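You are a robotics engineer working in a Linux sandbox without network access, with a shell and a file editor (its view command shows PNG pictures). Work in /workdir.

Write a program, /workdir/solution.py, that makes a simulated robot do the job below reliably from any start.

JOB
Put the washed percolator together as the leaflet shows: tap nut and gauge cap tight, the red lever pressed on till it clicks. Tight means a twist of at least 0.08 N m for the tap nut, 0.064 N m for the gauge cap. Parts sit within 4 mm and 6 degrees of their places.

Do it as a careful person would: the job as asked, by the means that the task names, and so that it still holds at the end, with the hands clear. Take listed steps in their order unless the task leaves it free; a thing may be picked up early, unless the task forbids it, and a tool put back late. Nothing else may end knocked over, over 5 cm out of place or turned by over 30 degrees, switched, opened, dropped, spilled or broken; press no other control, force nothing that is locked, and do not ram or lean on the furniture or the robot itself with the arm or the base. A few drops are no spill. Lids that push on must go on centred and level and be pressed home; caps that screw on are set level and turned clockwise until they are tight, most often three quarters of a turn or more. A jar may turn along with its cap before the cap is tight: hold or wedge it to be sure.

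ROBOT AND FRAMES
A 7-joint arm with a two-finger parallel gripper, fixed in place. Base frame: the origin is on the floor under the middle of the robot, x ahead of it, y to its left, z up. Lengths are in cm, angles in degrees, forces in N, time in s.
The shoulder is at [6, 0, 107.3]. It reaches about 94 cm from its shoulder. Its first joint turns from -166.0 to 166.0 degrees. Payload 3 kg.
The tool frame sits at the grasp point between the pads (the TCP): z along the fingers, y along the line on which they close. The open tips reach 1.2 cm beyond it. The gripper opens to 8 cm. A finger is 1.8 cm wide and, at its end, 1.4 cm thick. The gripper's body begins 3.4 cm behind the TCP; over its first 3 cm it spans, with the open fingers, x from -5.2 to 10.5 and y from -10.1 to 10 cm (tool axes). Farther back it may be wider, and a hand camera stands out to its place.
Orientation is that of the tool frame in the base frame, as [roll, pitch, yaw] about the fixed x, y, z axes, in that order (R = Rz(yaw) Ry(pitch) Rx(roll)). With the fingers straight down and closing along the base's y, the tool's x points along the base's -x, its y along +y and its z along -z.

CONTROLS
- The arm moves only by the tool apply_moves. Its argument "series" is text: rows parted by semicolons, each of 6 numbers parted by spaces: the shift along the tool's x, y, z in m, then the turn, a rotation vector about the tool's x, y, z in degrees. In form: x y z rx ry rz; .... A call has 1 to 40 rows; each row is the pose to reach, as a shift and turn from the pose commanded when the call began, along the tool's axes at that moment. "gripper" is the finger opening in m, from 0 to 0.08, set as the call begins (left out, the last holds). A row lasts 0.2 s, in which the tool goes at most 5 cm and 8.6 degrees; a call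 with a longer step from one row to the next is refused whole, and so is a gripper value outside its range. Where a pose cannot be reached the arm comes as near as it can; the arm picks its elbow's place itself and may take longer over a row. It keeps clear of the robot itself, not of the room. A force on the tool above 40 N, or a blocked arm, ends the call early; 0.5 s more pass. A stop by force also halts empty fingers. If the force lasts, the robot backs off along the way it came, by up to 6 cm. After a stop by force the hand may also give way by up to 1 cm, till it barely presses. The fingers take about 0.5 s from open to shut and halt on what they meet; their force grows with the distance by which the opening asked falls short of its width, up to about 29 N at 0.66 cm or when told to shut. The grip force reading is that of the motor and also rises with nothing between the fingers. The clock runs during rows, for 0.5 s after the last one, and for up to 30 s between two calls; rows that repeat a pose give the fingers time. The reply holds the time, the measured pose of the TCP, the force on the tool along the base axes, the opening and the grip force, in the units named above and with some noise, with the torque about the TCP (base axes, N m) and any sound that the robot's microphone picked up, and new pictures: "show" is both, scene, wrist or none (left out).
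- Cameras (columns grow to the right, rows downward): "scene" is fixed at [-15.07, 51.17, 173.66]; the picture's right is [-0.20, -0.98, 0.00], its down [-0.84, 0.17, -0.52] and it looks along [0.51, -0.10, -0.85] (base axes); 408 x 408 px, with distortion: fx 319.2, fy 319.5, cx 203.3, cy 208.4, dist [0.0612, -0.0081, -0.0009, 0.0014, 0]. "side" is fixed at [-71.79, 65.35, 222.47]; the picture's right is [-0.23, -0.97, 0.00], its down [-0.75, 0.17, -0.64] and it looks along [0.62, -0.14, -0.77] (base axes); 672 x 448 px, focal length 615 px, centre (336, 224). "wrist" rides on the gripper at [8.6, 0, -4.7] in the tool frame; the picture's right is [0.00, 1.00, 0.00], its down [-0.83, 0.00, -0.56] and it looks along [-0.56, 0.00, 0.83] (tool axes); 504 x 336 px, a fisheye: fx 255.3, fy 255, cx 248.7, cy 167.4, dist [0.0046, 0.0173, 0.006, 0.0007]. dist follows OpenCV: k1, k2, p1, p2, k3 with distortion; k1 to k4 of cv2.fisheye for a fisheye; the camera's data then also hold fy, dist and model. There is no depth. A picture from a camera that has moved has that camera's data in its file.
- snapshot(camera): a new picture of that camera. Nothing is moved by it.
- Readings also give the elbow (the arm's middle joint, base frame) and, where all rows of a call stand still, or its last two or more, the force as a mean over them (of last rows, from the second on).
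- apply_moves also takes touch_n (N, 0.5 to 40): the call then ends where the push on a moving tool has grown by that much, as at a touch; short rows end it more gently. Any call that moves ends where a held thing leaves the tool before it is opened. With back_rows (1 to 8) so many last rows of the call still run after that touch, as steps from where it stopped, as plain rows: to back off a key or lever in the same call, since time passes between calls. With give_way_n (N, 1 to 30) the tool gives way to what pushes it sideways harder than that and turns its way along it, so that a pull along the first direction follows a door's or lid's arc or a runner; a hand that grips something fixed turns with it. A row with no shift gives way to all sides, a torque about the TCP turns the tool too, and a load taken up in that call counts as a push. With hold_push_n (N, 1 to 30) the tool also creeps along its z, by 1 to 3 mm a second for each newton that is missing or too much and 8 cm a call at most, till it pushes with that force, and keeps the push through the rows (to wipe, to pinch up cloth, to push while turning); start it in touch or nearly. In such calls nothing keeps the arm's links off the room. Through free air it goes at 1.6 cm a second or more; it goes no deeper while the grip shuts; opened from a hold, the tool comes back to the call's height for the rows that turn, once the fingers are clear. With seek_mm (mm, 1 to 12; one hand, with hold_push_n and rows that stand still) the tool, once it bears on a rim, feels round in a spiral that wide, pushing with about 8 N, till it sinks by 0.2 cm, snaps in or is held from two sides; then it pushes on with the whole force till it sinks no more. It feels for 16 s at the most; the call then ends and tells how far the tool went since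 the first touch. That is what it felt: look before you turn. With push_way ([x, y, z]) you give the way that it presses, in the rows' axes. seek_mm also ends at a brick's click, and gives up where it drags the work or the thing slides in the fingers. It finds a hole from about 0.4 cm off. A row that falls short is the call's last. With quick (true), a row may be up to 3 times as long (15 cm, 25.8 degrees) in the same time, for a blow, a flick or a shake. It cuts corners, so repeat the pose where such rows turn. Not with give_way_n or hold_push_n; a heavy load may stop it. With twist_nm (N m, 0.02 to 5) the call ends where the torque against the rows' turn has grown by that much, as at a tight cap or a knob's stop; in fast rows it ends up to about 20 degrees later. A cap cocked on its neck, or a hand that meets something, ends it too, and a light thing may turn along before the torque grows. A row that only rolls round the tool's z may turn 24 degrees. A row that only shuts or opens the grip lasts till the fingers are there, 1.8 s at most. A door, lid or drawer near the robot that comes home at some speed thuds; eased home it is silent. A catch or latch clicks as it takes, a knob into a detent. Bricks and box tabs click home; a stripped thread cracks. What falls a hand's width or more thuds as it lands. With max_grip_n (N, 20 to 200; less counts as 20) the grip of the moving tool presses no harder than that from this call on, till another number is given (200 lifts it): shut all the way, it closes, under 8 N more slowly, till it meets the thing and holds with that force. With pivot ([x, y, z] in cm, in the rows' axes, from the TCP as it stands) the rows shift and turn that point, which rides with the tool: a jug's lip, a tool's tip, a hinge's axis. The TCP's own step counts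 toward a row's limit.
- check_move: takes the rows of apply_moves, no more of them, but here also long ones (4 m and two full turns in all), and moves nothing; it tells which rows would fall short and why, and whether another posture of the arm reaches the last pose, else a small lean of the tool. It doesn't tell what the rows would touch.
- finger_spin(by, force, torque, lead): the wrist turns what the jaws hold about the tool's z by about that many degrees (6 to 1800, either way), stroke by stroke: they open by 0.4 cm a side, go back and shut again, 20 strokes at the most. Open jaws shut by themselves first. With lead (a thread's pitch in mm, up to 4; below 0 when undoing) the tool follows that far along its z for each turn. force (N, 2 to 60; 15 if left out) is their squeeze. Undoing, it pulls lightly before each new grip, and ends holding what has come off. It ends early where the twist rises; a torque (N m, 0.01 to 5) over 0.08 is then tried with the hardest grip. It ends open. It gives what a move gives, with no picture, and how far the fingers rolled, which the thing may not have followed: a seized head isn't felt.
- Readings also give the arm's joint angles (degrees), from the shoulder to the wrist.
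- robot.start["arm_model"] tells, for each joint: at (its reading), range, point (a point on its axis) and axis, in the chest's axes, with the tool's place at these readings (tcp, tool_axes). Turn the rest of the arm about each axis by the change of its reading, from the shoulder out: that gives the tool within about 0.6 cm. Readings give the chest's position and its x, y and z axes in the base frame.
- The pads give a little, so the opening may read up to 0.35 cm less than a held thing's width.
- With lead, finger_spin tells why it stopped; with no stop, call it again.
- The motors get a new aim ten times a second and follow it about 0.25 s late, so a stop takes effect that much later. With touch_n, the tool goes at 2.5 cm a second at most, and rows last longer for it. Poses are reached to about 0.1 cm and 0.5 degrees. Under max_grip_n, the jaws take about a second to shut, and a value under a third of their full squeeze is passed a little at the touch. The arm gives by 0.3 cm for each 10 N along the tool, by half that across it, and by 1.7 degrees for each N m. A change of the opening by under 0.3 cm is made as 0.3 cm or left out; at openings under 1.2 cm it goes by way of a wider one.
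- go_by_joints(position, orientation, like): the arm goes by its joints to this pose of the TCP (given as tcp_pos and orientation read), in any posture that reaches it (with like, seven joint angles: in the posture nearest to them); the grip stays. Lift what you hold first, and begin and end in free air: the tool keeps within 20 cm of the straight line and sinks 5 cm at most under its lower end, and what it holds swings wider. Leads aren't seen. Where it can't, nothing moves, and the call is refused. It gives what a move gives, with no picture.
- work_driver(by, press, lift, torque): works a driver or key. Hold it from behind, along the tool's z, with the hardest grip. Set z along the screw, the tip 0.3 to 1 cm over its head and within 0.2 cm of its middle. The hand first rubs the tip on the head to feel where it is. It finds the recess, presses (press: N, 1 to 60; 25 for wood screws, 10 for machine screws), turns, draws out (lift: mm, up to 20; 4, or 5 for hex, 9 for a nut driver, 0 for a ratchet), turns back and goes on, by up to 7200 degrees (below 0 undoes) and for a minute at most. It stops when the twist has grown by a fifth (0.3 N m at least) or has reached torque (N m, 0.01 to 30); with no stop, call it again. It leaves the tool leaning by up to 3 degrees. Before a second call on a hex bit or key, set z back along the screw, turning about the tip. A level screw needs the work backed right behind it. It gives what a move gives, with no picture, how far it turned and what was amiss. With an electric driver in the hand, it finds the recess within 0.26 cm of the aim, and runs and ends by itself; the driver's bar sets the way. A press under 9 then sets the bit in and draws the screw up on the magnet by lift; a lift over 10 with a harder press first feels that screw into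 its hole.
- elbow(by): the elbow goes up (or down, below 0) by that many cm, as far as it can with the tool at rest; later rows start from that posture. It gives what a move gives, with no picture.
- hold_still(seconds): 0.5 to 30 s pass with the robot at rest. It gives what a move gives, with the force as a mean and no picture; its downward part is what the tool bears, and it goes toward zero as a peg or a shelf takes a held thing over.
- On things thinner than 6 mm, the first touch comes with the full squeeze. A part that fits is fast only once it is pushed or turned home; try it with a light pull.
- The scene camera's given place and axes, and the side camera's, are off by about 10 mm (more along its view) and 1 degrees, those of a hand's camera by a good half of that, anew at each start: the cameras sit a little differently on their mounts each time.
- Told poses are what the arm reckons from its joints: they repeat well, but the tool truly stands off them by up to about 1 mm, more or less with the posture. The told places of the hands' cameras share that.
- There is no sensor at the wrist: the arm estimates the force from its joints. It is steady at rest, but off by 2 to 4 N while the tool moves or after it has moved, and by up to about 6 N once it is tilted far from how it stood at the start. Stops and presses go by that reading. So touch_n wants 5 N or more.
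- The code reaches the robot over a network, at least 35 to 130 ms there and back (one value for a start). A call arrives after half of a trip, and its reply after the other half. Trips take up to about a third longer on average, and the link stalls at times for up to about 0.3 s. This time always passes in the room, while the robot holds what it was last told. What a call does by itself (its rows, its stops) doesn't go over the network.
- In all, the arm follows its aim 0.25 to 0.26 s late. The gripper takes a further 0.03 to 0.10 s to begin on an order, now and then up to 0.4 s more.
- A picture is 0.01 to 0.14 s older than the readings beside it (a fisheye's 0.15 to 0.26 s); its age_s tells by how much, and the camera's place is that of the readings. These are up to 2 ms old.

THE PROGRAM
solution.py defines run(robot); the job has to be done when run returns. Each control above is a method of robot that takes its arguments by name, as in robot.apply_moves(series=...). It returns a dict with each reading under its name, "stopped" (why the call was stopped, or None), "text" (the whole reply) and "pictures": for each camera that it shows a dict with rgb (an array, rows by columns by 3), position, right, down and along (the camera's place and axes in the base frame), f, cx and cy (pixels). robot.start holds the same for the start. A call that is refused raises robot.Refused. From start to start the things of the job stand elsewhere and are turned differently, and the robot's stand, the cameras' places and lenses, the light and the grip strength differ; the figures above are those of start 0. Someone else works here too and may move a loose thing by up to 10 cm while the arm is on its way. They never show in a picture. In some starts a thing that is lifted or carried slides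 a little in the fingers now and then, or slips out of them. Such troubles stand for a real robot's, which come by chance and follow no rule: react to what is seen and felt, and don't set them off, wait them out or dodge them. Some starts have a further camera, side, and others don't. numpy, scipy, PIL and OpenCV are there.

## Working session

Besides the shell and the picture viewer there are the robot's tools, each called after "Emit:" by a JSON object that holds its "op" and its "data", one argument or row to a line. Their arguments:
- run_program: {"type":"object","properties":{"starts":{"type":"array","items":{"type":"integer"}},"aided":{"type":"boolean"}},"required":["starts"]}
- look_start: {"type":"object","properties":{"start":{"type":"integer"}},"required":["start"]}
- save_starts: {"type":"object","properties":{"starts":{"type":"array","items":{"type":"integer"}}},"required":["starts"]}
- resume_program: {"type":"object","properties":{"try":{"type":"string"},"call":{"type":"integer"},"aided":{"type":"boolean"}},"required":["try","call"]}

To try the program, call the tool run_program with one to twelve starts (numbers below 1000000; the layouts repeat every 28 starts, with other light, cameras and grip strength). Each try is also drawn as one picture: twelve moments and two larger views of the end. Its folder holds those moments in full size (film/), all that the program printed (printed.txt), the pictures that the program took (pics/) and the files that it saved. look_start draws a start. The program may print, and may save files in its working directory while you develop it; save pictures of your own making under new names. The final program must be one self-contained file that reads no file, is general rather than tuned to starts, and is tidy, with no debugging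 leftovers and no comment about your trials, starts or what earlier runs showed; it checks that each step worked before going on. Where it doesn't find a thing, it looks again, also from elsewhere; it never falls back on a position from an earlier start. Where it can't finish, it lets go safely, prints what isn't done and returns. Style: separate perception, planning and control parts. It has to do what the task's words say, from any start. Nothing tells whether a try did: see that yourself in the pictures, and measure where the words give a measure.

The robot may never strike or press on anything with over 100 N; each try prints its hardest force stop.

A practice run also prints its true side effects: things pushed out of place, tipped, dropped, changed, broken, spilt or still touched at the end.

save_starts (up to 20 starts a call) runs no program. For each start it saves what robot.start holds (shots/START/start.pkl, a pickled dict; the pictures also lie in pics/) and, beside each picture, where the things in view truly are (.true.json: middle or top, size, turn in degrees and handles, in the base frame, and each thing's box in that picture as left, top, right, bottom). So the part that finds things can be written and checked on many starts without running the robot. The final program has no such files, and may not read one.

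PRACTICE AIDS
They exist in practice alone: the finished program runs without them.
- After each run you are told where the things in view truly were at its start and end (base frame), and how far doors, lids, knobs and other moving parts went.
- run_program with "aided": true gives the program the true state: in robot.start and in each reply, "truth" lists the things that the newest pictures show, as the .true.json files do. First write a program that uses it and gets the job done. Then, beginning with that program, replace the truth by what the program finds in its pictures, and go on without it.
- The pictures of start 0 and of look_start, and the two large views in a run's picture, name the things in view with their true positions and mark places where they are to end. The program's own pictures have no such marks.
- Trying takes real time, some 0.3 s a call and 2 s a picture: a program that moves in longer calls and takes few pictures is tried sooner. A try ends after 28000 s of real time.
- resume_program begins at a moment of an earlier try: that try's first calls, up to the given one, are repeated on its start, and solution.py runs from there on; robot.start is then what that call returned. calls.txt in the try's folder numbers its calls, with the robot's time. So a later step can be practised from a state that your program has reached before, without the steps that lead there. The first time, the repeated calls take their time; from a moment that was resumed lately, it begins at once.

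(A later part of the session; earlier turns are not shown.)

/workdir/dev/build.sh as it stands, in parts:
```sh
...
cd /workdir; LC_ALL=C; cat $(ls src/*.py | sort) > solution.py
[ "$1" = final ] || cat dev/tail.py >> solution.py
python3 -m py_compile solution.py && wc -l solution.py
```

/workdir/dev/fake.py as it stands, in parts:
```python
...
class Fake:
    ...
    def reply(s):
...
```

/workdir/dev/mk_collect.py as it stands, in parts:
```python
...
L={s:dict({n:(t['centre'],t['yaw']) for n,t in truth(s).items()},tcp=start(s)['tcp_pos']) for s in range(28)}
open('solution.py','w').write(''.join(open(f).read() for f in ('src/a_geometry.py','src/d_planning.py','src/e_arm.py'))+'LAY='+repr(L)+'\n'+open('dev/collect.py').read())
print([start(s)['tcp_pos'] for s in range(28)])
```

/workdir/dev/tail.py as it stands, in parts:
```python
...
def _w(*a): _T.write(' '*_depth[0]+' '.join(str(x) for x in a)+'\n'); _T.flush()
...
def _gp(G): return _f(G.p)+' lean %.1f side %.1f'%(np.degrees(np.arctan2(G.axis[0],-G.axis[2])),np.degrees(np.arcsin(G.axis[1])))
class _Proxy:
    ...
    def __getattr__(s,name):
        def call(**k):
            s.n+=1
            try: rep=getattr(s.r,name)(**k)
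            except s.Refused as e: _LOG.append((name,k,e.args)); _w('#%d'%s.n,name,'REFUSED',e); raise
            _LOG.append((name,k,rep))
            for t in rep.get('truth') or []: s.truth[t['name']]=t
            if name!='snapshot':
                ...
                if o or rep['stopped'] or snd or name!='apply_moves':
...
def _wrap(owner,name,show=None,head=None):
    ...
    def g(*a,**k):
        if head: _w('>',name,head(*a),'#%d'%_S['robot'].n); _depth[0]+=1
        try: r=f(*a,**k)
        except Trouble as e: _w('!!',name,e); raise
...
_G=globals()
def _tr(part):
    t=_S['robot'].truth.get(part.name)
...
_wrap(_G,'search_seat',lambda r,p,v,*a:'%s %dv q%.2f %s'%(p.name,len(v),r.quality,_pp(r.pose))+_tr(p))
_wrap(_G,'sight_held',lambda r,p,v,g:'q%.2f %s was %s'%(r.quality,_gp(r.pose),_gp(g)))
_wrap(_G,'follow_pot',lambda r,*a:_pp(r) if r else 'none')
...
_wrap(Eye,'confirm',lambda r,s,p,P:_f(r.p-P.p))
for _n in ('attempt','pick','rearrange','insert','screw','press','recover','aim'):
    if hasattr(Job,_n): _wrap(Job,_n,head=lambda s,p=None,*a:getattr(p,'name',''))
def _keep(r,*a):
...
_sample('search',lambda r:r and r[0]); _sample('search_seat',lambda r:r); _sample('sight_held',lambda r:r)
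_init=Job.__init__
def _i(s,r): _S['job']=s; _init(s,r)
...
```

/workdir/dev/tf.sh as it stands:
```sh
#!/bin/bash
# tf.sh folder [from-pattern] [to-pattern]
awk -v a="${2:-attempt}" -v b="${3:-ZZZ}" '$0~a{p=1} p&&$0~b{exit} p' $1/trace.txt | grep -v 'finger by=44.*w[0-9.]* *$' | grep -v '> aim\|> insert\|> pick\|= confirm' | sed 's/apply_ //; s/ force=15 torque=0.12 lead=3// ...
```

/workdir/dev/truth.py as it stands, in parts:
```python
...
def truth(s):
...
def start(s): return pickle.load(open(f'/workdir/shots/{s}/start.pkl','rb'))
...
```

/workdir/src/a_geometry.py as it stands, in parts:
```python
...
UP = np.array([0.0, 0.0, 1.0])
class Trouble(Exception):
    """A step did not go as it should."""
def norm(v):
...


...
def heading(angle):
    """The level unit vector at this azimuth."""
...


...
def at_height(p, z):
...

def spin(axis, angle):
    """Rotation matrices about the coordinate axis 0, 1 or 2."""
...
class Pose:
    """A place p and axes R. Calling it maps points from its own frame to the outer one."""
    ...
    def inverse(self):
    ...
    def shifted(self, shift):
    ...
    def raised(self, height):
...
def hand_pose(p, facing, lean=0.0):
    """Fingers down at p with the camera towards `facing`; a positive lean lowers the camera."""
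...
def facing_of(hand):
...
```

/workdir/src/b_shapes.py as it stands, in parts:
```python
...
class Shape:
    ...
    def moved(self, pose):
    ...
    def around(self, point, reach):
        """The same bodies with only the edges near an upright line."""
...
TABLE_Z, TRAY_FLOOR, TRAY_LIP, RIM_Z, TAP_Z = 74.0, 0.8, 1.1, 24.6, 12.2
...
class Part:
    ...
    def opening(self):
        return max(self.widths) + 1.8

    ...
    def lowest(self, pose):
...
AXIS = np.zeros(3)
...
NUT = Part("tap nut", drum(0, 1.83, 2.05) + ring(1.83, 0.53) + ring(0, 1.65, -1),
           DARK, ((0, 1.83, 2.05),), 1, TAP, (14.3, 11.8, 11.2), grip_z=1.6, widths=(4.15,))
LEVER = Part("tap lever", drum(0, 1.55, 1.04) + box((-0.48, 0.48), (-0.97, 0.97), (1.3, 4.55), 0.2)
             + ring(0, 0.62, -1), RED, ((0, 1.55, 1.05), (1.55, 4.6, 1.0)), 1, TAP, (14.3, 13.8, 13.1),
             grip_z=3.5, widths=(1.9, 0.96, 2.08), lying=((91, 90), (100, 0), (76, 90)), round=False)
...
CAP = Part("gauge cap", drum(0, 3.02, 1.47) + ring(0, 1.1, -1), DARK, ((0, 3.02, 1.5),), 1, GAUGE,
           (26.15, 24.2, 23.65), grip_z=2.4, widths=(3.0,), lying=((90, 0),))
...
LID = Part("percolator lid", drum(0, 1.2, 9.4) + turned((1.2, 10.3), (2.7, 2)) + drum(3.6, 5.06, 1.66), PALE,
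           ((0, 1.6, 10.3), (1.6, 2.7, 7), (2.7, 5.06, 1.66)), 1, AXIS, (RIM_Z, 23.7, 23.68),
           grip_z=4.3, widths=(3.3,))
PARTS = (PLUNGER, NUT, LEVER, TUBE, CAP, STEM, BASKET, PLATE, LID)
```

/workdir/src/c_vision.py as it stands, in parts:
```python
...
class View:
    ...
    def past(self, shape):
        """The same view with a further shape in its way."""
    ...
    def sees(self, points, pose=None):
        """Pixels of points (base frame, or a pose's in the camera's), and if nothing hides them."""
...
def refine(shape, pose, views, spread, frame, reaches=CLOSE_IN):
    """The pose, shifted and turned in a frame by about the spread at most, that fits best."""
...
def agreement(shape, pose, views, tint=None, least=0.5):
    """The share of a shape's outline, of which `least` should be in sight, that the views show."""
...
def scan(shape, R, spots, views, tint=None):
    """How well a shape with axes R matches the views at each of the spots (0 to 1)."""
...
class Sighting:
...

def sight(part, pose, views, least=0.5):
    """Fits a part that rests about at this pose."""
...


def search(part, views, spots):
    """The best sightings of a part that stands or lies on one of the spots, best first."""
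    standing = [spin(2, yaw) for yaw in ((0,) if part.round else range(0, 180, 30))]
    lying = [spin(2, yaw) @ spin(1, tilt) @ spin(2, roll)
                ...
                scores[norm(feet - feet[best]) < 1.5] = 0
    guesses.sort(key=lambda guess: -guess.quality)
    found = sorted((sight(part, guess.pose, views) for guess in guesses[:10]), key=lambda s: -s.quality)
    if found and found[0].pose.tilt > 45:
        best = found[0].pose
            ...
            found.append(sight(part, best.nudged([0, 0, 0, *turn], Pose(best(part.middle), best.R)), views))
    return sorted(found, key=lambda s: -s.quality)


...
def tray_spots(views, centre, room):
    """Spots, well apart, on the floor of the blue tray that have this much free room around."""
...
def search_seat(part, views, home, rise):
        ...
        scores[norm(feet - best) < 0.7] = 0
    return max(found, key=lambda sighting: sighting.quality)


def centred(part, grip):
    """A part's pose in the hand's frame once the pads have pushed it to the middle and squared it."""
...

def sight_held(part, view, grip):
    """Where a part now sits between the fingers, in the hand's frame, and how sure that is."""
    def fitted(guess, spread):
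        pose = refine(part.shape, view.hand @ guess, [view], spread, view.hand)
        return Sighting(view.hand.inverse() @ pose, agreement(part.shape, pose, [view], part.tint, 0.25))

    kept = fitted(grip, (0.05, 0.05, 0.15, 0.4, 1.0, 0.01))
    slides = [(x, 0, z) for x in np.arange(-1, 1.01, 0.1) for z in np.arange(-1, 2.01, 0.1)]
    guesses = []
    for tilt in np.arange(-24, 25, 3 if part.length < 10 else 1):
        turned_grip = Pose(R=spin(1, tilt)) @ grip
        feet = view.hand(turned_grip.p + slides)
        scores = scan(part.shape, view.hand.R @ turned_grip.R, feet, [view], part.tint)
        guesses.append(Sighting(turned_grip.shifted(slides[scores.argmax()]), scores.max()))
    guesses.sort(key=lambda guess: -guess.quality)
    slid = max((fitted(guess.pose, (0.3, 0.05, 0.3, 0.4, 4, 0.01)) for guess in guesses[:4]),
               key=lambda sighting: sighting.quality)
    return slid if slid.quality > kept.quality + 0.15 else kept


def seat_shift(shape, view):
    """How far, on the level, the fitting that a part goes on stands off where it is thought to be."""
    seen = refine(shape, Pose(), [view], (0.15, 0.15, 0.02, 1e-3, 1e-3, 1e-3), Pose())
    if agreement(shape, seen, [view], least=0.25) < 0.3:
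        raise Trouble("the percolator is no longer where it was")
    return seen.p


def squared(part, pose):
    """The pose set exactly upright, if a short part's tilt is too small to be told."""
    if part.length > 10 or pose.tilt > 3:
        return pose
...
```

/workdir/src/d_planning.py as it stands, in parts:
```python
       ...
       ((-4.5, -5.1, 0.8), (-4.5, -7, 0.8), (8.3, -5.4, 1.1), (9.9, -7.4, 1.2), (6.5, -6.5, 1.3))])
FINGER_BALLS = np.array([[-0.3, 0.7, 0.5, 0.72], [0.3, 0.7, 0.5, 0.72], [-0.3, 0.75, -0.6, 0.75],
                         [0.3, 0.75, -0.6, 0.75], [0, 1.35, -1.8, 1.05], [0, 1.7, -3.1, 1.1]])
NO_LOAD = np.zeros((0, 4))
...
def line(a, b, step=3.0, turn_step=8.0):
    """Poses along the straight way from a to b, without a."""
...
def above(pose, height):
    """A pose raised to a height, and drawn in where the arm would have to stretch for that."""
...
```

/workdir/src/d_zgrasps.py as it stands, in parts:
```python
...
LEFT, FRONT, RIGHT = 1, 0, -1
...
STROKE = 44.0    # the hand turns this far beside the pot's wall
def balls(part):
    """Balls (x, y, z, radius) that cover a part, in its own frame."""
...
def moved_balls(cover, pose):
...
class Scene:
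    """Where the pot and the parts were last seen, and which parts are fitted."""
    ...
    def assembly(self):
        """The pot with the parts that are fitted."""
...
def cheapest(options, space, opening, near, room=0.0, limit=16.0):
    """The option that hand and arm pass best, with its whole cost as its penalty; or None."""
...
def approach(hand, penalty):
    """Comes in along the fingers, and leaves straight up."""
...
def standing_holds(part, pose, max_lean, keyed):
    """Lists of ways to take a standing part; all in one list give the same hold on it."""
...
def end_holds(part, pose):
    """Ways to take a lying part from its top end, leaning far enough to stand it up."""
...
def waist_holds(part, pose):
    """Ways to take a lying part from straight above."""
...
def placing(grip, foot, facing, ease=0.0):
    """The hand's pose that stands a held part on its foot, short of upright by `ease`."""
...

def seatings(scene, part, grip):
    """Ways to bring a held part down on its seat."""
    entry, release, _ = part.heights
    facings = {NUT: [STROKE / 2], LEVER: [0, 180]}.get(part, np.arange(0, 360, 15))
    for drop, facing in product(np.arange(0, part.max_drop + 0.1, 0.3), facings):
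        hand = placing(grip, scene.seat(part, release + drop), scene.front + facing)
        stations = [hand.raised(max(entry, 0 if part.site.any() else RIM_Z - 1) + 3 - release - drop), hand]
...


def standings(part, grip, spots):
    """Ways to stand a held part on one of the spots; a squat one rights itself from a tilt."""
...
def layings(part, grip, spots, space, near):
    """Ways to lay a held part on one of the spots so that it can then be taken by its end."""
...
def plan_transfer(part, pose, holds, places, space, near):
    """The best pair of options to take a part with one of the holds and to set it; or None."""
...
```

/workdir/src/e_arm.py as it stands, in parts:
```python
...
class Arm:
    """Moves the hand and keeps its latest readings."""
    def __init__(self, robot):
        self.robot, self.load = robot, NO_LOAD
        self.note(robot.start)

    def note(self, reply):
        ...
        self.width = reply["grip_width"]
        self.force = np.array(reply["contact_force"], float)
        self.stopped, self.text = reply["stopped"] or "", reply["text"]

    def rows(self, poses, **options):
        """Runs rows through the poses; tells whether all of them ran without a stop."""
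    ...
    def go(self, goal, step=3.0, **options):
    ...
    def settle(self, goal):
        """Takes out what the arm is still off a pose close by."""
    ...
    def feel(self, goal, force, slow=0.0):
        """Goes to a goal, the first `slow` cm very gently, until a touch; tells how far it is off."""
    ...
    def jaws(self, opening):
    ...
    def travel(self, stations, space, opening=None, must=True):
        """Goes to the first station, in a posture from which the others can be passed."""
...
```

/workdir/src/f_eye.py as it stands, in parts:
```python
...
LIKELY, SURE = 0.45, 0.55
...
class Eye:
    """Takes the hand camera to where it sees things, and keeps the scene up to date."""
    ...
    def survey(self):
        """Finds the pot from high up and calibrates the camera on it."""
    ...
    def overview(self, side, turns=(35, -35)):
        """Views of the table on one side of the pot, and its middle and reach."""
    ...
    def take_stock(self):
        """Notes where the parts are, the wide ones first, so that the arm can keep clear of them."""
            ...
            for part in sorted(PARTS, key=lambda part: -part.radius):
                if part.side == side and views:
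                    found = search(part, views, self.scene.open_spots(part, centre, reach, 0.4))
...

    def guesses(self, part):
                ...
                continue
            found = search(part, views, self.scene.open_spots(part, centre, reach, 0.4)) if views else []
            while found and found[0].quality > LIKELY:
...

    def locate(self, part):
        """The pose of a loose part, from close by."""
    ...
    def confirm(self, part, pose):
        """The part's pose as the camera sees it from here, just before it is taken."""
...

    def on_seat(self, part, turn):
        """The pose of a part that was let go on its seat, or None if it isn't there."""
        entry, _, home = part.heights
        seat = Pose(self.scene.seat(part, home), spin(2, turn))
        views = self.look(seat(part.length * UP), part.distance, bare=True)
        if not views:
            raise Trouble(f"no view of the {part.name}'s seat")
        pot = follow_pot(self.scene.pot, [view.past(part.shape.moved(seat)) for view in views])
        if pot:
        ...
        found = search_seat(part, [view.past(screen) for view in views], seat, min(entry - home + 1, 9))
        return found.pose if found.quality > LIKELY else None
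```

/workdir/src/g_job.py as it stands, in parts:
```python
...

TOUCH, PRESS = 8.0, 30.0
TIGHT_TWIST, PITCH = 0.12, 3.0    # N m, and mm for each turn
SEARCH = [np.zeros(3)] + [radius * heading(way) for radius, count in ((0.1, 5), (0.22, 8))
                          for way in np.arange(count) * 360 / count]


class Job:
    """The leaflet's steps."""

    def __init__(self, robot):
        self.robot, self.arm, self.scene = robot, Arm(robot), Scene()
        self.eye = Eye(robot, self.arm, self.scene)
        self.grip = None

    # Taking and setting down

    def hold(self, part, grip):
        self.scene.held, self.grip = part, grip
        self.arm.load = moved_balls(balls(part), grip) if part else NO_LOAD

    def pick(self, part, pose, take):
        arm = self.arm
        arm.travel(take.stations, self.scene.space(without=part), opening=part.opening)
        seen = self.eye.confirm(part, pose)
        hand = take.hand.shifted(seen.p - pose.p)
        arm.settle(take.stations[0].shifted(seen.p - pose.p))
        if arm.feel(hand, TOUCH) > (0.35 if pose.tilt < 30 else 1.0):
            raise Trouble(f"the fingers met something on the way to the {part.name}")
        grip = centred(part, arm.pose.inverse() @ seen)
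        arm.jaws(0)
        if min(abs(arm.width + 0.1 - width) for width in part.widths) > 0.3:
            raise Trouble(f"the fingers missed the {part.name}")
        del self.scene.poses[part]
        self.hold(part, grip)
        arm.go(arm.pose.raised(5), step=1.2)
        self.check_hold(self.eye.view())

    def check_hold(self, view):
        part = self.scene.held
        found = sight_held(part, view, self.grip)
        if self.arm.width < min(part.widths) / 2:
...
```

View /workdir/view/a.png

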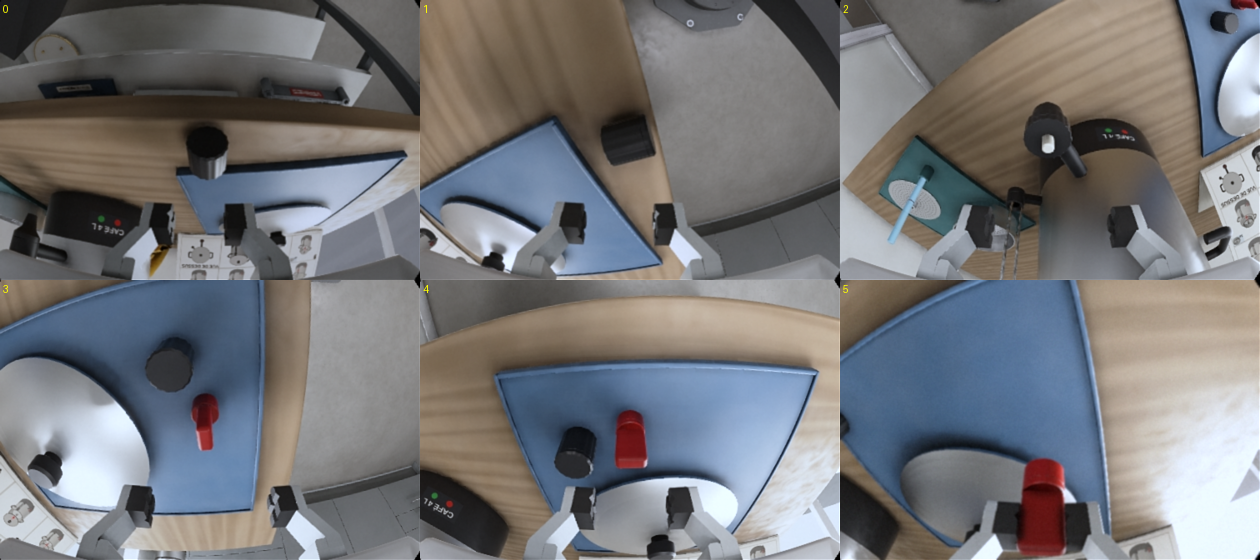

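```bash
cd /workdir && python3 - <<'E'
def sub(f,a,b):
    s=open(f).read(); assert a in s,(f,a); open(f,'w').write(s.replace(a,b,1))
def between(f,a,b,new):
    s=open(f).read(); i=s.index(a); j=s.index(b,i) if b else len(s); open(f,'w').write(s[:i]+new+s[j:])
between('src/d_planning.py','FINGER_BALLS =','NO_LOAD','''FINGER_BALLS = np.array([[x, y, z, 0.6] for x in (-0.5, 0.5) for y in (0.5, 1.0) for z in (0.8, -0.1)]
                        + [[0, 0.9, -0.8, 1.0], [0, 1.35, -1.8, 1.1], [0, 1.7, -3.1, 1.2]])
''')
sub('src/b_shapes.py','max(self.widths) + 1.8','max(self.widths) + 1.2')
sub('src/b_shapes.py','(14.3, 13.8, 13.1)','(14.3, 13.55, 13.15)')
between('src/c_vision.py','def sight_held','def seat_shift','''def sight_held(part, view, grip):
    """Where a part now sits between the fingers, in the hand's frame, and how sure that is.

    One view tells little about depth, so a turn is only believed where no plain slide fits.
    """
    hand = view.hand
    level = Pose(hand.p, spin(2, facing_of(hand)))

    def best(turns, slides, spread):
        guesses = []
        for turn in turns:
            pose = hand @ Pose(R=spin(1, turn)) @ grip
            feet = pose.p + slides @ level.R.T
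            scores = scan(part.shape, pose.R, feet, [view], part.tint)
            guesses.append(Sighting(Pose(feet[scores.argmax()], pose.R), scores.max()))
        poses = [refine(part.shape, guess.pose, [view], spread, level) for guess in best_first(guesses)[:4]]
        return best_first(Sighting(hand.inverse() @ pose, agreement(part.shape, pose, [view], part.tint, 0.25))
                          for pose in poses)[0]

    snug, sinks = (0.03, 0.05, 0.15, 0.4, 0.6, 0.01), np.arange(-2, 0.5, 0.1)
    kept, sunk = best([0], AXIS[None], snug), best([0], sinks[:, None] * UP, snug)
    found = sunk if sunk.quality > kept.quality + 0.08 else kept
    if found.quality < 0.6:
        slides = np.array([(x, 0, z) for x in np.arange(-1, 1.01, 0.1) for z in sinks])
        swung = best(np.arange(-30, 31, 3 if part.length < 10 else 1), slides, (0.2, 0.05, 0.2, 0.4, 3, 0.01))
        if swung.quality > found.quality + 0.2:
            return swung
    return found


''')
sub('src/c_vision.py','def sight(part','''def best_first(sightings):
    return sorted(sightings, key=lambda sighting: -sighting.quality)


def sight(part''')
sub('src/c_vision.py','''    guesses.sort(key=lambda guess: -guess.quality)
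    found = sorted((sight(part, guess.pose, views) for guess in guesses[:10]), key=lambda s: -s.quality)
''','''    found = best_first(sight(part, guess.pose, views) for guess in best_first(guesses)[:10])
''')
sub('src/c_vision.py','return sorted(found, key=lambda s: -s.quality)','return best_first(found)')
sub('src/c_vision.py','return max(found, key=lambda sighting: sighting.quality)','return best_first(found)[0]')
sub('src/c_vision.py','''    standing = [spin''','''    if not views:
        return []
    standing = [spin''')
sub('src/f_eye.py','0.4)) if views else []','0.4))')
sub('src/f_eye.py','if part.side == side and views:','if part.side == side:')
sub('src/e_arm.py','''        self.stopped, self.text = reply["stopped"] or "", reply["text"]
''','''        self.stopped = reply["stopped"] or ""
        self.clicks += "snap" in reply["text"]
''')
sub('src/e_arm.py','''self.robot, self.load = robot, NO_LOAD''','''self.robot, self.load, self.clicks = robot, NO_LOAD, 0''')
sub('src/e_arm.py','''        self.force = np.array(reply["contact_force"], float)
''','')
sub('src/f_eye.py','''    def on_seat(self, part, turn):
        """The pose of a part that was let go on its seat, or None if it isn't there."""
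        entry, _, home = part.heights
        seat = Pose(self.scene.seat(part, home), spin(2, turn))
''','''    def on_seat(self, part):
        """The pose of a part that was let go on its seat, or None if it isn't there."""
        entry, _, home = part.heights
        seat = Pose(self.scene.seat(part, home), spin(2, self.scene.front))
''')
between('src/g_job.py','TOUCH, PRESS',None,'''TOUCH, PRESS = 8.0, 30.0
TIGHT_TWIST, PITCH = 0.14, 3.0    # N m, and mm for each turn
ATTEMPTS = 7
SEARCH = [np.zeros(3)] + [radius * heading(way) for radius, count in ((0.12, 5), (0.26, 8))
                          for way in np.arange(count) * 360 / count]


class Job:
    """The leaflet's steps."""

    def __init__(self, robot):
        self.robot, self.arm, self.scene = robot, Arm(robot), Scene()
        self.eye = Eye(robot, self.arm, self.scene)
        self.grip = None      # the held part's pose in the hand's frame
        self.brought = None   # the part that was last brought to its seat

    # Taking and setting down

    def hold(self, part, grip):
        self.scene.held, self.grip = part, grip
        self.arm.load = moved_balls(balls(part), grip) if part else NO_LOAD

    def grasp(self, part, pose, take):
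        arm = self.arm
        arm.travel(take.stations, self.scene.space(without=part), opening=part.opening)
        seen = self.eye.confirm(part, pose)
        before, hand = (station.shifted(seen.p - pose.p) for station in take.stations[:2])
        arm.settle(before)
        if arm.feel(hand, TOUCH) > (0.35 if pose.tilt < 30 else 1.0):
            arm.go(before, step=1.2)
            raise Trouble("the fingers met something on the way to it")
        grip = centred(part, arm.pose.inverse() @ seen)
        arm.jaws(0)
        if min(abs(arm.width + 0.1 - width) for width in part.widths) > 0.3:
            arm.jaws(max(part.opening, arm.width + 0.6))
            arm.go(before, step=1.2)
            raise Trouble("the fingers missed it")
        del self.scene.poses[part]
        self.hold(part, grip)

    def pick(self, part, pose, take):
        self.grasp(part, pose, take)
        self.arm.go(self.arm.pose.raised(5), step=1.2)
        self.check_hold()

    def check_hold(self):
        """Notes how the held part now sits in the fingers; returns the view past it."""
        part, view = self.scene.held, self.eye.view()
        if self.arm.width < min(part.widths) / 2:
            raise Trouble("it slipped out of the fingers")
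        self.hold(part, sight_held(part, view, self.grip).pose)
        return view.past(part.shape.moved(view.hand @ self.grip))

    def let_go(self):
        self.scene.poses[self.scene.held] = self.arm.pose @ self.grip
        self.hold(None, None)
        self.arm.jaws(self.arm.width + 1.2)

    def set_down(self, put):
        self.arm.travel(put.stations, self.scene.space())
        self.arm.feel(put.hand.raised(0.05), TOUCH)
        self.let_go()
        self.arm.go(put.stations[2], step=1.2)

    def rearrange(self, part, pose):
        """Brings a part that can't be fitted as it is nearer to standing upright on the blue tray."""
        scene, near = self.scene, self.arm.q
        views, centre, _ = self.eye.overview(LEFT)
        spots = tray_spots(views, at_height(centre, scene.table + TRAY_FLOOR), 3.0)
        space = scene.space(without=part)
        flat = abs(part.lowest(pose) - scene.table - TRAY_FLOOR) < 0.3 and pose.tilt > 84
        upright = (lambda grip: standings(part, grip, spots))
        if pose.tilt < 30:
            ways = [(standing_holds(part, pose, 45, False), upright)]
        else:
            ways = [(end_holds(part, pose), upright),
                    (waist_holds(part, pose), lambda grip: layings(part, grip, spots, space, near))]
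        for holds, places in ways if flat else ways[::-1]:
            plan = plan_transfer(part, pose, holds, places, space, near)
            if plan:
                self.pick(part, pose, plan[0])
                return self.set_down(plan[1])
        raise Trouble("there is no way to take it")

    def take_to_fit(self, part, pose):
        """Takes a part so that it can be fitted; tells whether there was a way to."""
        if pose.tilt < 30:
            holds = standing_holds(part, pose, part.max_lean, True)
        else:
            holds = end_holds(part, pose) if part.max_lean > 40 else []
        plan = plan_transfer(part, pose, holds, lambda grip: seatings(self.scene, part, grip),
                             self.scene.space(without=part), self.arm.q)
        if plan:
            self.pick(part, pose, plan[0])
        return bool(plan)

    def fetch(self, part):
        for _ in range(5):
            pose = self.eye.locate(part)
            if self.take_to_fit(part, pose):
                return
            self.rearrange(part, pose)
        raise Trouble("it would not stand")

    # Fitting

    def aim(self, part):
        """Carries the held part over its seat; returns the hand's pose that sets it there."""
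        scene, arm = self.scene, self.arm
        space = scene.space()
        put = cheapest(seatings(scene, part, self.grip), space, part.opening, arm.q)
        if not put:
            raise Trouble("there is no way to its seat")
        foot = (put.hand @ self.grip).p
        arm.travel(put.stations, space)
        view = self.check_hold()
        if part.site.any():
            foot = foot + seat_shift(scene.assembly().around(foot, 3), view)
        return placing(self.grip, foot, facing_of(put.hand))

    def insert(self, part, goal):
        """Lowers the held part to the goal, trying round about wherever it is held up."""
        arm, height = self.arm, part.heights[0] - part.heights[1] + 0.5
        arm.go(goal.raised(height))
        self.brought, tries = part, iter(SEARCH)
        while (offset := next(tries, None)) is not None:
            arm.settle(goal.shifted(offset).raised(height))
            left = arm.feel(goal.shifted(offset), TOUCH, slow=1.2)
            if left < 0.5:
                return
            if left < height - 1.5:
                goal, tries = goal.shifted(offset), iter(SEARCH[1:])
            height = left + 0.4
            arm.go(arm.pose.raised(0.5))
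        raise Trouble("it does not go on")

    def bring(self, part):
        """Ends with the part in the fingers and on its seat."""
        scene = self.scene
        if not scene.held:
            pose = self.eye.on_seat(part) if part is self.brought else None
            if pose and part in (NUT, LEVER, CAP):
                take = cheapest(retakes(scene, part, pose), scene.space(without=part), part.opening, self.arm.q)
                if not take:
                    raise Trouble("there is no way to take it again")
                return self.grasp(part, pose, take)
            if not (pose and self.take_to_fit(part, pose)):
                self.fetch(part)
        self.arm.clicks = 0
        self.insert(part, self.aim(part))

    def screw(self, part, stroke, strokes):
        """Turns the held part clockwise until the twist has risen twice in a row."""
        arm, tight = self.arm, 0
        if "changed" not in arm.stopped:
            arm.feel(arm.pose.raised(-0.8), TOUCH, slow=1)
        start, self.scene.poses[part] = arm.pose, arm.pose @ self.grip
        self.hold(None, None)
        for _ in range(strokes):
            arm.note(self.robot.finger_spin(by=stroke, force=15, torque=TIGHT_TWIST, lead=PITCH))
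            tight = tight + 1 if "twist" in arm.stopped else 0
            if tight == 2:
                return
            if stroke == STROKE:
                arm.go(Pose(at_height(start.p, arm.pose.p[2]), start.R))
        raise Trouble("it does not get tight")

    def press(self, force):
        """Presses the held part down, and eases off again."""
        self.arm.feel(self.arm.pose.raised(-1.8), force, slow=2)
        self.arm.go(self.arm.pose.raised(0.1))

    def secure(self, part):
        """Makes fast the part that is held on its seat, and leaves it."""
        arm = self.arm
        if part is NUT:
            self.screw(part, STROKE, 30)
        elif part is CAP:
            self.screw(part, 720, 6)
        else:
            if part in (LEVER, LID):
                self.press(PRESS if part is LEVER else 2 * TOUCH)
            self.let_go()
        if part is LEVER and not arm.clicks:
            raise Trouble("it did not click")
        arm.go(arm.pose.raised(4), step=1.2)

    def check(self, part):
        pose = self.eye.on_seat(part)
        if not pose:
            raise Trouble("it is not on its seat")
        off = pose.p - self.scene.seat(part, part.heights[2])
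        if norm(off[:2]) > 0.35 or abs(off[2]) > 0.3 or pose.tilt > 4:
            raise Trouble("it does not sit right")

    def recover(self):
        """Notes whether the part is still held, and lifts the hand away."""
        arm, scene = self.arm, self.scene
        if scene.held and arm.width < min(scene.held.widths) / 2:
            scene.last_seen[scene.held] = arm.pose.p
            self.hold(None, None)
        arm.rows(line(arm.pose, above(arm.pose, arm.pose.p[2] + 4), 1.2))

    def fit(self, part):
        """Fits a part; after a mishap it goes on from what it then sees."""
        for _ in range(ATTEMPTS):
            try:
                self.bring(part)
                self.secure(part)
                self.check(part)
                return self.scene.fitted.append(part)
            except Trouble as trouble:
                print(f"{part.name}: {trouble}")
                self.recover()
        raise Trouble(f"the {part.name} could not be fitted")


def run(robot):
    job = Job(robot)
    try:
        job.eye.survey()
        job.eye.take_stock()
        for part in PARTS:
            job.fit(part)
    except Trouble as trouble:
        print(trouble)
''')
sub('src/f_eye.py','''        return found.pose if found.quality > LIKELY else None
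''','''        if found.quality > LIKELY:
            self.scene.poses[part] = found.pose
            return found.pose
        self.scene.poses.pop(part, None)
        self.scene.last_seen[part] = seat.p
''')
sub('src/d_zgrasps.py','''def seatings(scene, part, grip):
    """Ways to bring a held part down on its seat."""
    entry, release, _ = part.heights
    facings = {NUT: [STROKE / 2], LEVER: [0, 180]}.get(part, np.arange(0, 360, 15))
    for drop, facing in product(np.arange(0, part.max_drop + 0.1, 0.3), facings):
''','''def seat_facings(part):
    """How the hand may be turned from the pot's front as it works on a part's seat."""
    return {NUT: [STROKE / 2], LEVER: [0, 180]}.get(part, range(0, 360, 15))


def retakes(scene, part, pose):
    """Ways to take hold of a part again that stands on its seat."""
    for facing in seat_facings(part):
        yield approach(hand_pose(pose(part.grip_z * UP), scene.front + facing), 0)


def seatings(scene, part, grip):
    """Ways to bring a held part down on its seat."""
    entry, release, _ = part.heights
    for drop, facing in product(np.arange(0, part.max_drop + 0.1, 0.3), seat_facings(part)):
''')
sub('dev/tail.py',"for _n in ('attempt','pick',","for _n in ('fit','bring','secure','check','pick',")
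sub('dev/tail.py',"if head: _w('>',name","if head and name not in('bring','secure','check'): _w('>',name")
sub('dev/tail.py',"; _depth[0]+=1\n","\n        if head: _depth[0]+=1\n")
sub('dev/tail.py',"for t in rep.get('truth') or []: s.truth[t['name']]=t","""for t in (rep.get('truth') or []) if name=='snapshot' else []:
                o=s.truth.get(t['name']); s.truth[t['name']]=t
                if o and norm(np.array(o['centre'])-t['centre'])>0.9 and t['name']!=_S.get('last'): _w('MOVED',t['name'],o['centre'],t['centre'],'#%d'%s.n)""")
sub('dev/tail.py',"_init=Job.__init__","""_hold=Job.hold
def _h(s,p,g):
    if p: _S['last']=p.name
    _hold(s,p,g)
Job.hold=_h
_init=Job.__init__""")
sub('dev/tail.py',"'q%.2f %s was %s'%(r.quality,_gp(r.pose),_gp(g)))","'q%.2f %s was %s'%(r.quality,_gp(r.pose),_gp(g))+_th(p,v.hand@r.pose))")
sub('dev/tail.py',"def _tr(part):","""def _th(part,P):
    t=_S['robot'].truth.get(part.name)
    return '' if not t else ' dz%.2f t%d/%.0f'%(part.lowest(P)-t['foot_top_z'][0],t['tilt'],P.tilt)
def _tr(part):""")
sub('dev/tail.py',"getattr(p,'name','')","getattr(p,'name','')")
E
sed -i 's/${2:-attempt}/${2:-fit}/' dev/tf.sh; dev/build.sh
```

```text
1699 solution.py
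```

Emit:
{"op": "run_program", "data": {
  "starts": [5,6,19,24,8,13,20,22],
  "aided": true
}}

```text
start 5: the program ran to its end; ended at 864 s after 370 calls; force stops 0; side effects: none; picture: runs/020_start5/film.png
truly, at the start (base frame, cm): percolator middle [47.2, 36.4, 86.3], turned -45.0 degrees; tap plunger middle [5.0, 54.1, 76.4], turned -35.0 degrees; sight tube middle [55.2, 14.1, 83.1], turned -45.0 degrees; pump stem middle [86.4, 32.1, 81.6], turned -42.0 degrees; filter basket middle [69.9, 24.6, 77.3], turned -45.0 degrees; spreader plate middle [66.6, 6.2, 75.8], turned -45.0 degrees; percolator lid middle [29.2, 61.0, 77.4], turned -45.0 degrees; tap nut middle [15.3, 52.3, 75.7], turned -45.0 degrees; tap lever middle [8.1, 58.3, 76.1], turned -45.0 degrees; gauge cap middle [26.4, 41.9, 76.3], turned -64.0 degrees; blue parts tray middle [25.8, 57.6, 74.5], turned -45.0 degrees
truly, at the end (base frame, cm): percolator middle [47.1, 36.2, 86.3], turned -45.0 degrees; tap plunger middle [37.8, 26.9, 85.8], turned -47.0 degrees; sight tube middle [50.1, 25.8, 91.9], turned -44.0 degrees; pump stem middle [50.3, 39.3, 89.6], turned -27.0 degrees; filter basket middle [50.3, 39.3, 91.7], turned -60.0 degrees; spreader plate middle [50.2, 39.3, 95.2], turned 1.0 degrees; percolator lid middle [50.1, 39.4, 100.4], turned 30.0 degrees; tap nut middle [37.8, 26.9, 86.1], turned 38.0 degrees; tap lever middle [37.8, 26.9, 89.4], turned -45.0 degrees; gauge cap middle [50.2, 25.8, 99.2], turned -92.0 degrees

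start 6: the program ran to its end; ended at 654 s after 285 calls; force stops 0; side effects: none; picture: runs/020_start6/film.png
truly, at the start (base frame, cm): percolator middle [40.7, 37.3, 86.3], turned -43.0 degrees; tap plunger middle [2.7, 56.0, 77.2], turned -37.0 degrees; sight tube middle [48.1, 14.1, 83.1], turned -45.0 degrees; pump stem middle [68.4, 37.7, 81.6], turned -116.0 degrees; filter basket middle [62.8, 24.6, 77.3], turned -45.0 degrees; spreader plate middle [59.5, 6.2, 75.8], turned -45.0 degrees; percolator lid middle [20.4, 62.6, 77.4], turned -37.0 degrees; tap nut middle [5.9, 50.6, 75.7], turned -108.0 degrees; tap lever middle [13.3, 45.5, 75.8], turned 106.0 degrees; gauge cap middle [13.0, 36.5, 75.5], turned 138.0 degrees; blue parts tray middle [17.5, 58.8, 74.5], turned -37.0 degrees
truly, at the end (base frame, cm): percolator middle [40.7, 37.2, 86.3], turned -42.0 degrees; tap plunger middle [31.8, 27.4, 85.8], turned -17.0 degrees; sight tube middle [44.2, 26.9, 91.9], turned 3.0 degrees; pump stem middle [68.4, 37.7, 81.6], turned -116.0 degrees; filter basket middle [62.8, 24.6, 77.3], turned -45.0 degrees; spreader plate middle [59.5, 6.2, 75.8], turned -45.0 degrees; percolator lid middle [20.4, 62.6, 77.4], turned -37.0 degrees; tap nut middle [31.8, 27.5, 86.1], turned -20.0 degrees; tap lever middle [31.8, 27.4, 89.4], turned -43.0 degrees; gauge cap middle [13.0, 36.5, 75.5], turned 138.0 degrees; blue parts tray middle [17.5, 58.8, 74.5], turned -37.0 degrees
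gauge cap: there is no way to take it
gauge cap: there is no way to take it
gauge cap: there is no way to take it
gauge cap: there is no way to take it
gauge cap: there is no way to take it
gauge cap: there is no way to take it
gauge cap: there is no way to take it
the gauge cap could not be fitted

start 19: the program ran to its end; ended at 914 s after 387 calls; force stops 0; side effects: none; picture: runs/020_start19/film.png
truly, at the start (base frame, cm): percolator middle [70.4, -7.5, 86.3], turned -90.0 degrees; tap plunger middle [55.2, 41.1, 75.0], turned -20.0 degrees; sight tube middle [62.8, -30.9, 83.1], turned -98.0 degrees; pump stem middle [83.6, -48.8, 82.4], turned -118.0 degrees; filter basket middle [80.0, -36.4, 77.3], turned -98.0 degrees; spreader plate middle [63.3, -44.8, 75.8], turned -98.0 degrees; percolator lid middle [75.3, 26.1, 77.5], turned 67.0 degrees; tap nut middle [55.8, 28.6, 75.7], turned 7.0 degrees; tap lever middle [50.5, 13.6, 74.9], turned -153.0 degrees; gauge cap middle [58.5, 22.0, 76.3], turned 44.0 degrees; blue parts tray middle [69.0, 22.5, 74.5], turned -90.0 degrees
truly, at the end (base frame, cm): percolator middle [70.4, -7.6, 86.3], turned -90.0 degrees; tap plunger middle [57.2, -7.6, 85.8], turned -27.0 degrees; sight tube middle [65.2, -17.1, 91.9], turned -68.0 degrees; pump stem middle [74.6, -7.5, 89.6], turned -72.0 degrees; filter basket middle [74.6, -7.5, 91.7], turned -44.0 degrees; spreader plate middle [74.6, -7.5, 95.2], turned -52.0 degrees; percolator lid middle [74.6, -7.5, 100.4], turned 144.0 degrees; tap nut middle [57.2, -7.6, 86.1], turned 107.0 degrees; tap lever middle [57.2, -7.6, 89.4], turned 90.0 degrees; gauge cap middle [65.2, -17.1, 99.2], turned 16.0 degrees

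start 24: the program ran to its end; ended at 744 s after 316 calls; force stops 0; side effects: none; picture: runs/020_start24/film.png
truly, at the start (base frame, cm): percolator middle [41.0, 44.5, 86.3], turned -45.0 degrees; tap plunger middle [0.1, 67.0, 77.2], turned -47.0 degrees; sight tube middle [52.5, 16.7, 83.1], turned -35.0 degrees; pump stem middle [78.6, 23.5, 82.4], turned -35.0 degrees; filter basket middle [65.1, 29.6, 77.3], turned -35.0 degrees; spreader plate middle [65.1, 10.9, 75.8], turned -35.0 degrees; percolator lid middle [18.6, 70.8, 77.4], turned -47.0 degrees; tap nut middle [4.4, 62.5, 75.7], turned -47.0 degrees; tap lever middle [9.1, 57.4, 77.1], turned -47.0 degrees; gauge cap middle [13.4, 55.6, 76.3], turned -73.0 degrees; teal parts tray middle [65.2, 20.0, 75.9], turned -35.0 degrees
truly, at the end (base frame, cm): percolator middle [41.0, 44.4, 86.3], turned -45.0 degrees; tap plunger middle [31.6, 35.1, 85.8], turned -2.0 degrees; sight tube middle [44.0, 33.9, 91.9], turned 11.0 degrees; pump stem middle [43.9, 47.5, 89.6], turned 85.0 degrees; filter basket middle [43.9, 47.5, 91.7], turned 10.0 degrees; spreader plate middle [43.9, 47.5, 95.2], turned 41.0 degrees; percolator lid middle [44.0, 47.5, 100.4], turned 13.0 degrees; tap nut middle [31.7, 35.1, 86.1], turned 23.0 degrees; tap lever middle [31.6, 35.1, 89.4], turned -44.0 degrees; gauge cap middle [44.0, 34.0, 99.2], turned -100.0 degrees

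start 8: the program ran to its end; ended at 1636 s after 492 calls; force stops 0; side effects: none; picture: runs/020_start8/film.png
truly, at the start (base frame, cm): percolator middle [48.7, 31.2, 86.3], turned -44.0 degrees; tap plunger middle [15.1, 58.5, 77.2], turned 74.0 degrees; sight tube middle [59.0, 9.1, 83.1], turned -47.0 degrees; pump stem middle [89.9, 24.4, 81.6], turned 8.0 degrees; filter basket middle [74.0, 19.1, 77.3], turned -47.0 degrees; spreader plate middle [70.2, 0.8, 75.8], turned -47.0 degrees; percolator lid middle [32.0, 58.0, 77.4], turned -53.0 degrees; tap nut middle [15.7, 49.2, 75.7], turned 11.0 degrees; tap lever middle [12.4, 54.4, 75.7], turned -9.0 degrees; gauge cap middle [24.9, 40.7, 76.3], turned -53.0 degrees
truly, at the end (base frame, cm): percolator middle [48.6, 31.0, 86.3], turned -45.0 degrees; tap plunger middle [39.3, 21.6, 85.8], turned 92.0 degrees; sight tube middle [51.8, 20.6, 91.9], turned 1.0 degrees; pump stem middle [51.7, 34.1, 89.6], turned 13.0 degrees; filter basket middle [74.0, 19.1, 77.3], turned -47.0 degrees; spreader plate middle [70.2, 0.8, 75.8], turned -47.0 degrees; percolator lid middle [32.0, 58.0, 77.4], turned -53.0 degrees; tap nut middle [39.4, 21.7, 86.1], turned 61.0 degrees; tap lever middle [39.3, 21.6, 89.4], turned -44.0 degrees; gauge cap middle [51.8, 20.6, 99.2], turned -81.0 degrees; blue parts tray middle [28.1, 55.1, 74.5], turned -53.0 degrees
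gauge cap: no free way to the place
gauge cap: no free way to the place
gauge cap: no free way to the place
pump stem: a part slipped out of the fingers
pump stem: the pump stem was not found
pump stem: the pump stem was not found
pump stem: the pump stem was not found
pump stem: the pump stem was not found
pump stem: the pump stem was not found
pump stem: the pump stem was not found
the pump stem could not be fitted

start 13: the program ran to its end; ended at 879 s after 367 calls; force stops 0; side effects: none; picture: runs/020_start13/film.png
truly, at the start (base frame, cm): percolator middle [50.2, 40.7, 86.3], turned -44.0 degrees; tap plunger middle [12.3, 63.0, 77.3], turned 98.0 degrees; sight tube middle [59.0, 17.9, 83.1], turned -49.0 degrees; pump stem middle [88.0, 18.6, 82.4], turned 80.0 degrees; filter basket middle [74.4, 27.4, 77.3], turned -49.0 degrees; spreader plate middle [70.0, 9.3, 75.8], turned -49.0 degrees; percolator lid middle [32.4, 66.2, 77.4], turned -44.0 degrees; tap nut middle [18.5, 57.3, 75.7], turned -44.0 degrees; tap lever middle [16.9, 50.0, 75.7], turned -134.0 degrees; gauge cap middle [28.1, 48.0, 76.3], turned -44.0 degrees; blue parts tray middle [29.0, 62.8, 74.5], turned -44.0 degrees
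truly, at the end (base frame, cm): percolator middle [50.1, 40.6, 86.3], turned -45.0 degrees; tap plunger middle [40.8, 31.2, 85.8], turned 172.0 degrees; sight tube middle [53.3, 30.2, 91.9], turned -33.0 degrees; pump stem middle [53.2, 43.7, 89.6], turned 140.0 degrees; filter basket middle [53.2, 43.7, 91.7], turned 12.0 degrees; spreader plate middle [53.1, 43.6, 95.2], turned 12.0 degrees; percolator lid middle [53.1, 43.7, 100.4], turned 31.0 degrees; tap nut middle [40.9, 31.2, 86.1], turned 9.0 degrees; tap lever middle [40.8, 31.2, 89.4], turned -45.0 degrees; gauge cap middle [53.3, 30.2, 99.2], turned -71.0 degrees

start 20: the program ran to its end; ended at 796 s after 320 calls; force stops 0; side effects: none; picture: runs/020_start20/film.png
truly, at the start (base frame, cm): percolator middle [48.0, 30.4, 86.3], turned -45.0 degrees; tap plunger middle [9.8, 42.7, 77.2], turned 151.0 degrees; sight tube middle [59.8, 10.3, 83.1], turned -43.0 degrees; pump stem middle [82.8, 13.1, 82.4], turned 107.0 degrees; filter basket middle [74.0, 21.4, 77.3], turned -43.0 degrees; spreader plate middle [71.5, 2.9, 75.8], turned -43.0 degrees; percolator lid middle [24.9, 54.5, 77.4], turned 147.0 degrees; tap nut middle [11.3, 45.9, 75.7], turned -40.0 degrees; tap lever middle [15.0, 38.4, 76.0], turned 50.0 degrees; gauge cap middle [21.5, 37.2, 76.3], turned -40.0 degrees; blue parts tray middle [21.3, 52.0, 74.5], turned -40.0 degrees
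truly, at the end (base frame, cm): percolator middle [48.0, 30.3, 86.3], turned -45.0 degrees; tap plunger middle [38.6, 21.0, 85.8], turned -179.0 degrees; sight tube middle [51.0, 19.9, 91.9], turned -12.0 degrees; pump stem middle [51.0, 33.4, 89.6], turned -163.0 degrees; filter basket middle [51.0, 33.4, 91.7], turned 17.0 degrees; spreader plate middle [51.0, 33.4, 95.2], turned 2.0 degrees; percolator lid middle [51.0, 33.4, 100.4], turned 116.0 degrees; tap nut middle [38.7, 21.1, 86.1], turned 45.0 degrees; tap lever middle [38.6, 21.0, 89.4], turned 135.0 degrees; gauge cap middle [51.0, 19.9, 99.2], turned 22.0 degrees

start 22: the program ran to its end; ended at 868 s after 360 calls; force stops 0; side effects: none; picture: runs/020_start22/film.png
truly, at the start (base frame, cm): percolator middle [37.7, 41.1, 86.3], turned -42.0 degrees; tap plunger middle [3.1, 59.3, 77.2], turned -7.0 degrees; sight tube middle [45.3, 16.7, 83.1], turned -45.0 degrees; pump stem middle [74.4, 36.3, 81.6], turned -97.0 degrees; filter basket middle [62.4, 25.6, 77.3], turned 48.0 degrees; spreader plate middle [56.7, 8.8, 75.8], turned -45.0 degrees; percolator lid middle [18.4, 64.7, 77.4], turned -45.0 degrees; tap nut middle [7.9, 54.6, 75.7], turned 115.0 degrees; tap lever middle [-4.0, 53.6, 74.9], turned -177.0 degrees; gauge cap middle [16.2, 46.5, 76.3], turned -136.0 degrees; teal parts tray middle [58.4, 17.8, 75.9], turned -45.0 degrees
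truly, at the end (base frame, cm): percolator middle [37.6, 41.0, 86.3], turned -42.0 degrees; tap plunger middle [28.7, 31.2, 85.8], turned 11.0 degrees; sight tube middle [41.2, 30.7, 91.9], turned -11.0 degrees; pump stem middle [40.4, 44.1, 89.6], turned -18.0 degrees; filter basket middle [40.5, 44.2, 91.7], turned -39.0 degrees; spreader plate middle [40.4, 44.2, 95.2], turned 18.0 degrees; percolator lid middle [40.5, 44.2, 100.4], turned -76.0 degrees; tap nut middle [28.8, 31.2, 86.1], turned 143.0 degrees; tap lever middle [28.7, 31.2, 89.4], turned 137.0 degrees; gauge cap middle [41.2, 30.7, 99.2], turned -161.0 degrees
percolator lid: a part slipped out of the fingers
```

```bash
cd /workdir && ls runs/020_start8 | xargs; grep  'MOVED' runs/020_*/trace.txt | sed 's/runs.020_//; s/.trace.txt//' | cut -c1-130; dev/tf.sh runs/020_start8 'fit gauge' | grep -v '^#.*g=\|sight_held' | head -42 | cut -c1-120; dev/tf.sh runs/020_start6 'fit gauge' | head -12
```

```text
calls.txt film film.png log.json pics printed.txt samples.json solution.py state.json trace.txt
> fit gauge cap #192
= search gauge cap 2v q0.82 [13.93 -23.72 0.80] t0.4 y134 truth [13.9 -23.7] z0.8 t0
= plan_transfer 0.4 [13.94 -23.71 3.20] t180.0 y-113 0.4 [9.55 9.55 26.60] t180.0 y-113
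#203 501s t=8 [13.88 -23.66 3.19] F [1 0 -0] w4.20 
!! aim no free way to the place
!! bring no free way to the place
> recover  #206
!! aim no free way to the place
!! bring no free way to the place
> recover  #207
!! aim no free way to the place
!! bring no free way to the place
> recover  #208
= seat_shift [0.01 -0.00 -0.00]
#214 524s t=8 [9.56 9.55 26.56] F [1 -2 2] w2.94 
> screw gauge cap #214
#215 526s t=8 [9.56 9.55 26.56] F [0 -1 2] w2.94 TOUCH
#216 584s finger by=720 force=15 torque=0.14 lead=3 [9.61 9.52 26.08] F [0 -0 -1] w4.62 TWIST
#217 596s finger by=720 force=15 torque=0.14 lead=3 [9.64 9.49 26.08] F [2 1 -1] w4.54 TWIST
= follow_pot [-0.02 0.04 0.00] t0.0 y-0
= search_seat gauge cap 2v q0.71 [9.59 9.50 23.52] t0.5 y0 truth [9.6 9.6] z23.6 t0
> fit pump stem #222
= search pump stem 2v q0.61 [-19.63 34.25 0.09] t0.3 y134 truth [-19.6 34.3] z0.0 t0
= plan_transfer 3.8 [-19.55 34.29 14.49] t157.9 y135 1.2 [0.00 0.00 22.50] t158.0 y135
#233 628s t=8 [-19.58 34.29 14.41] F [0 1 -0] w2.24 
#239 640s [-0.05 0.01 29.07] F [0 2 0] w0.00 stopped in row 6: the held thing left the tool; the commanded pose is  hear
!! insert a part slipped out of the fingers
!! bring a part slipped out of the fingers
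> recover  #239
= search pump stem 2v q0.19 [-2.71 -21.84 3.48] t103.7 y113 truth [0.0 0.1] z8.0 t0
= search pump stem 2v q0.40 [-5.54 27.80 2.11] t97.8 y-124 truth [0.0 0.1] z8.0 t0
= search pump stem 2v q0.31 [25.13 7.77 2.72] t95.7 y3 truth [0.0 0.1] z8.0 t0
= search pump stem 2v q0.25 [-7.10 -31.62 2.54] t100.6 y-113 truth [0.0 0.1] z8.0 t0
= search pump stem 3v q0.20 [-4.97 -5.39 4.40] t105.8 y-105 truth [0.0 0.1] z8.0 t0
= search pump stem 3v q0.32 [-4.49 27.12 2.82] t95.0 y160 truth [0.0 0.1] z8.0 t0
= search pump stem 3v q0.22 [24.55 5.66 2.17] t96.0 y82 truth [0.0 0.1] z8.0 t0
= search pump stem 3v q0.21 [-6.70 -31.23 2.29] t99.0 y-132 truth [0.0 0.1] z8.0 t0
!! bring the pump stem was not found
> recover  #280
= search pump stem 2v q0.19 [-5.62 -22.84 2.87] t96.3 y84 truth [0.0 0.1] z8.0 t0
= search pump stem 2v q0.34 [15.89 34.20 2.26] t95.5 y1 truth [0.0 0.1] z8.0 t0
= search pump stem 2v q0.31 [25.32 8.03 2.27] t94.6 y3 truth [0.0 0.1] z8.0 t0
> fit gauge cap #196
= search gauge cap 2v q0.59 [21.83 -20.06 1.67] t93.3 y-3 truth [23.5 -20.0] z-0.3 t90
= hollowness 0.59
#204 499s go_by_ [25.93 -19.72 7.93] F [0 -0 -1] w2.32 
= hollowness 0.06
= plan_transfer none
> rearrange gauge cap #206
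= tray_spots 0
= plan_transfer none
= plan_transfer none
!! rearrange there is no way to take it
!! bring there is no way to take it
```

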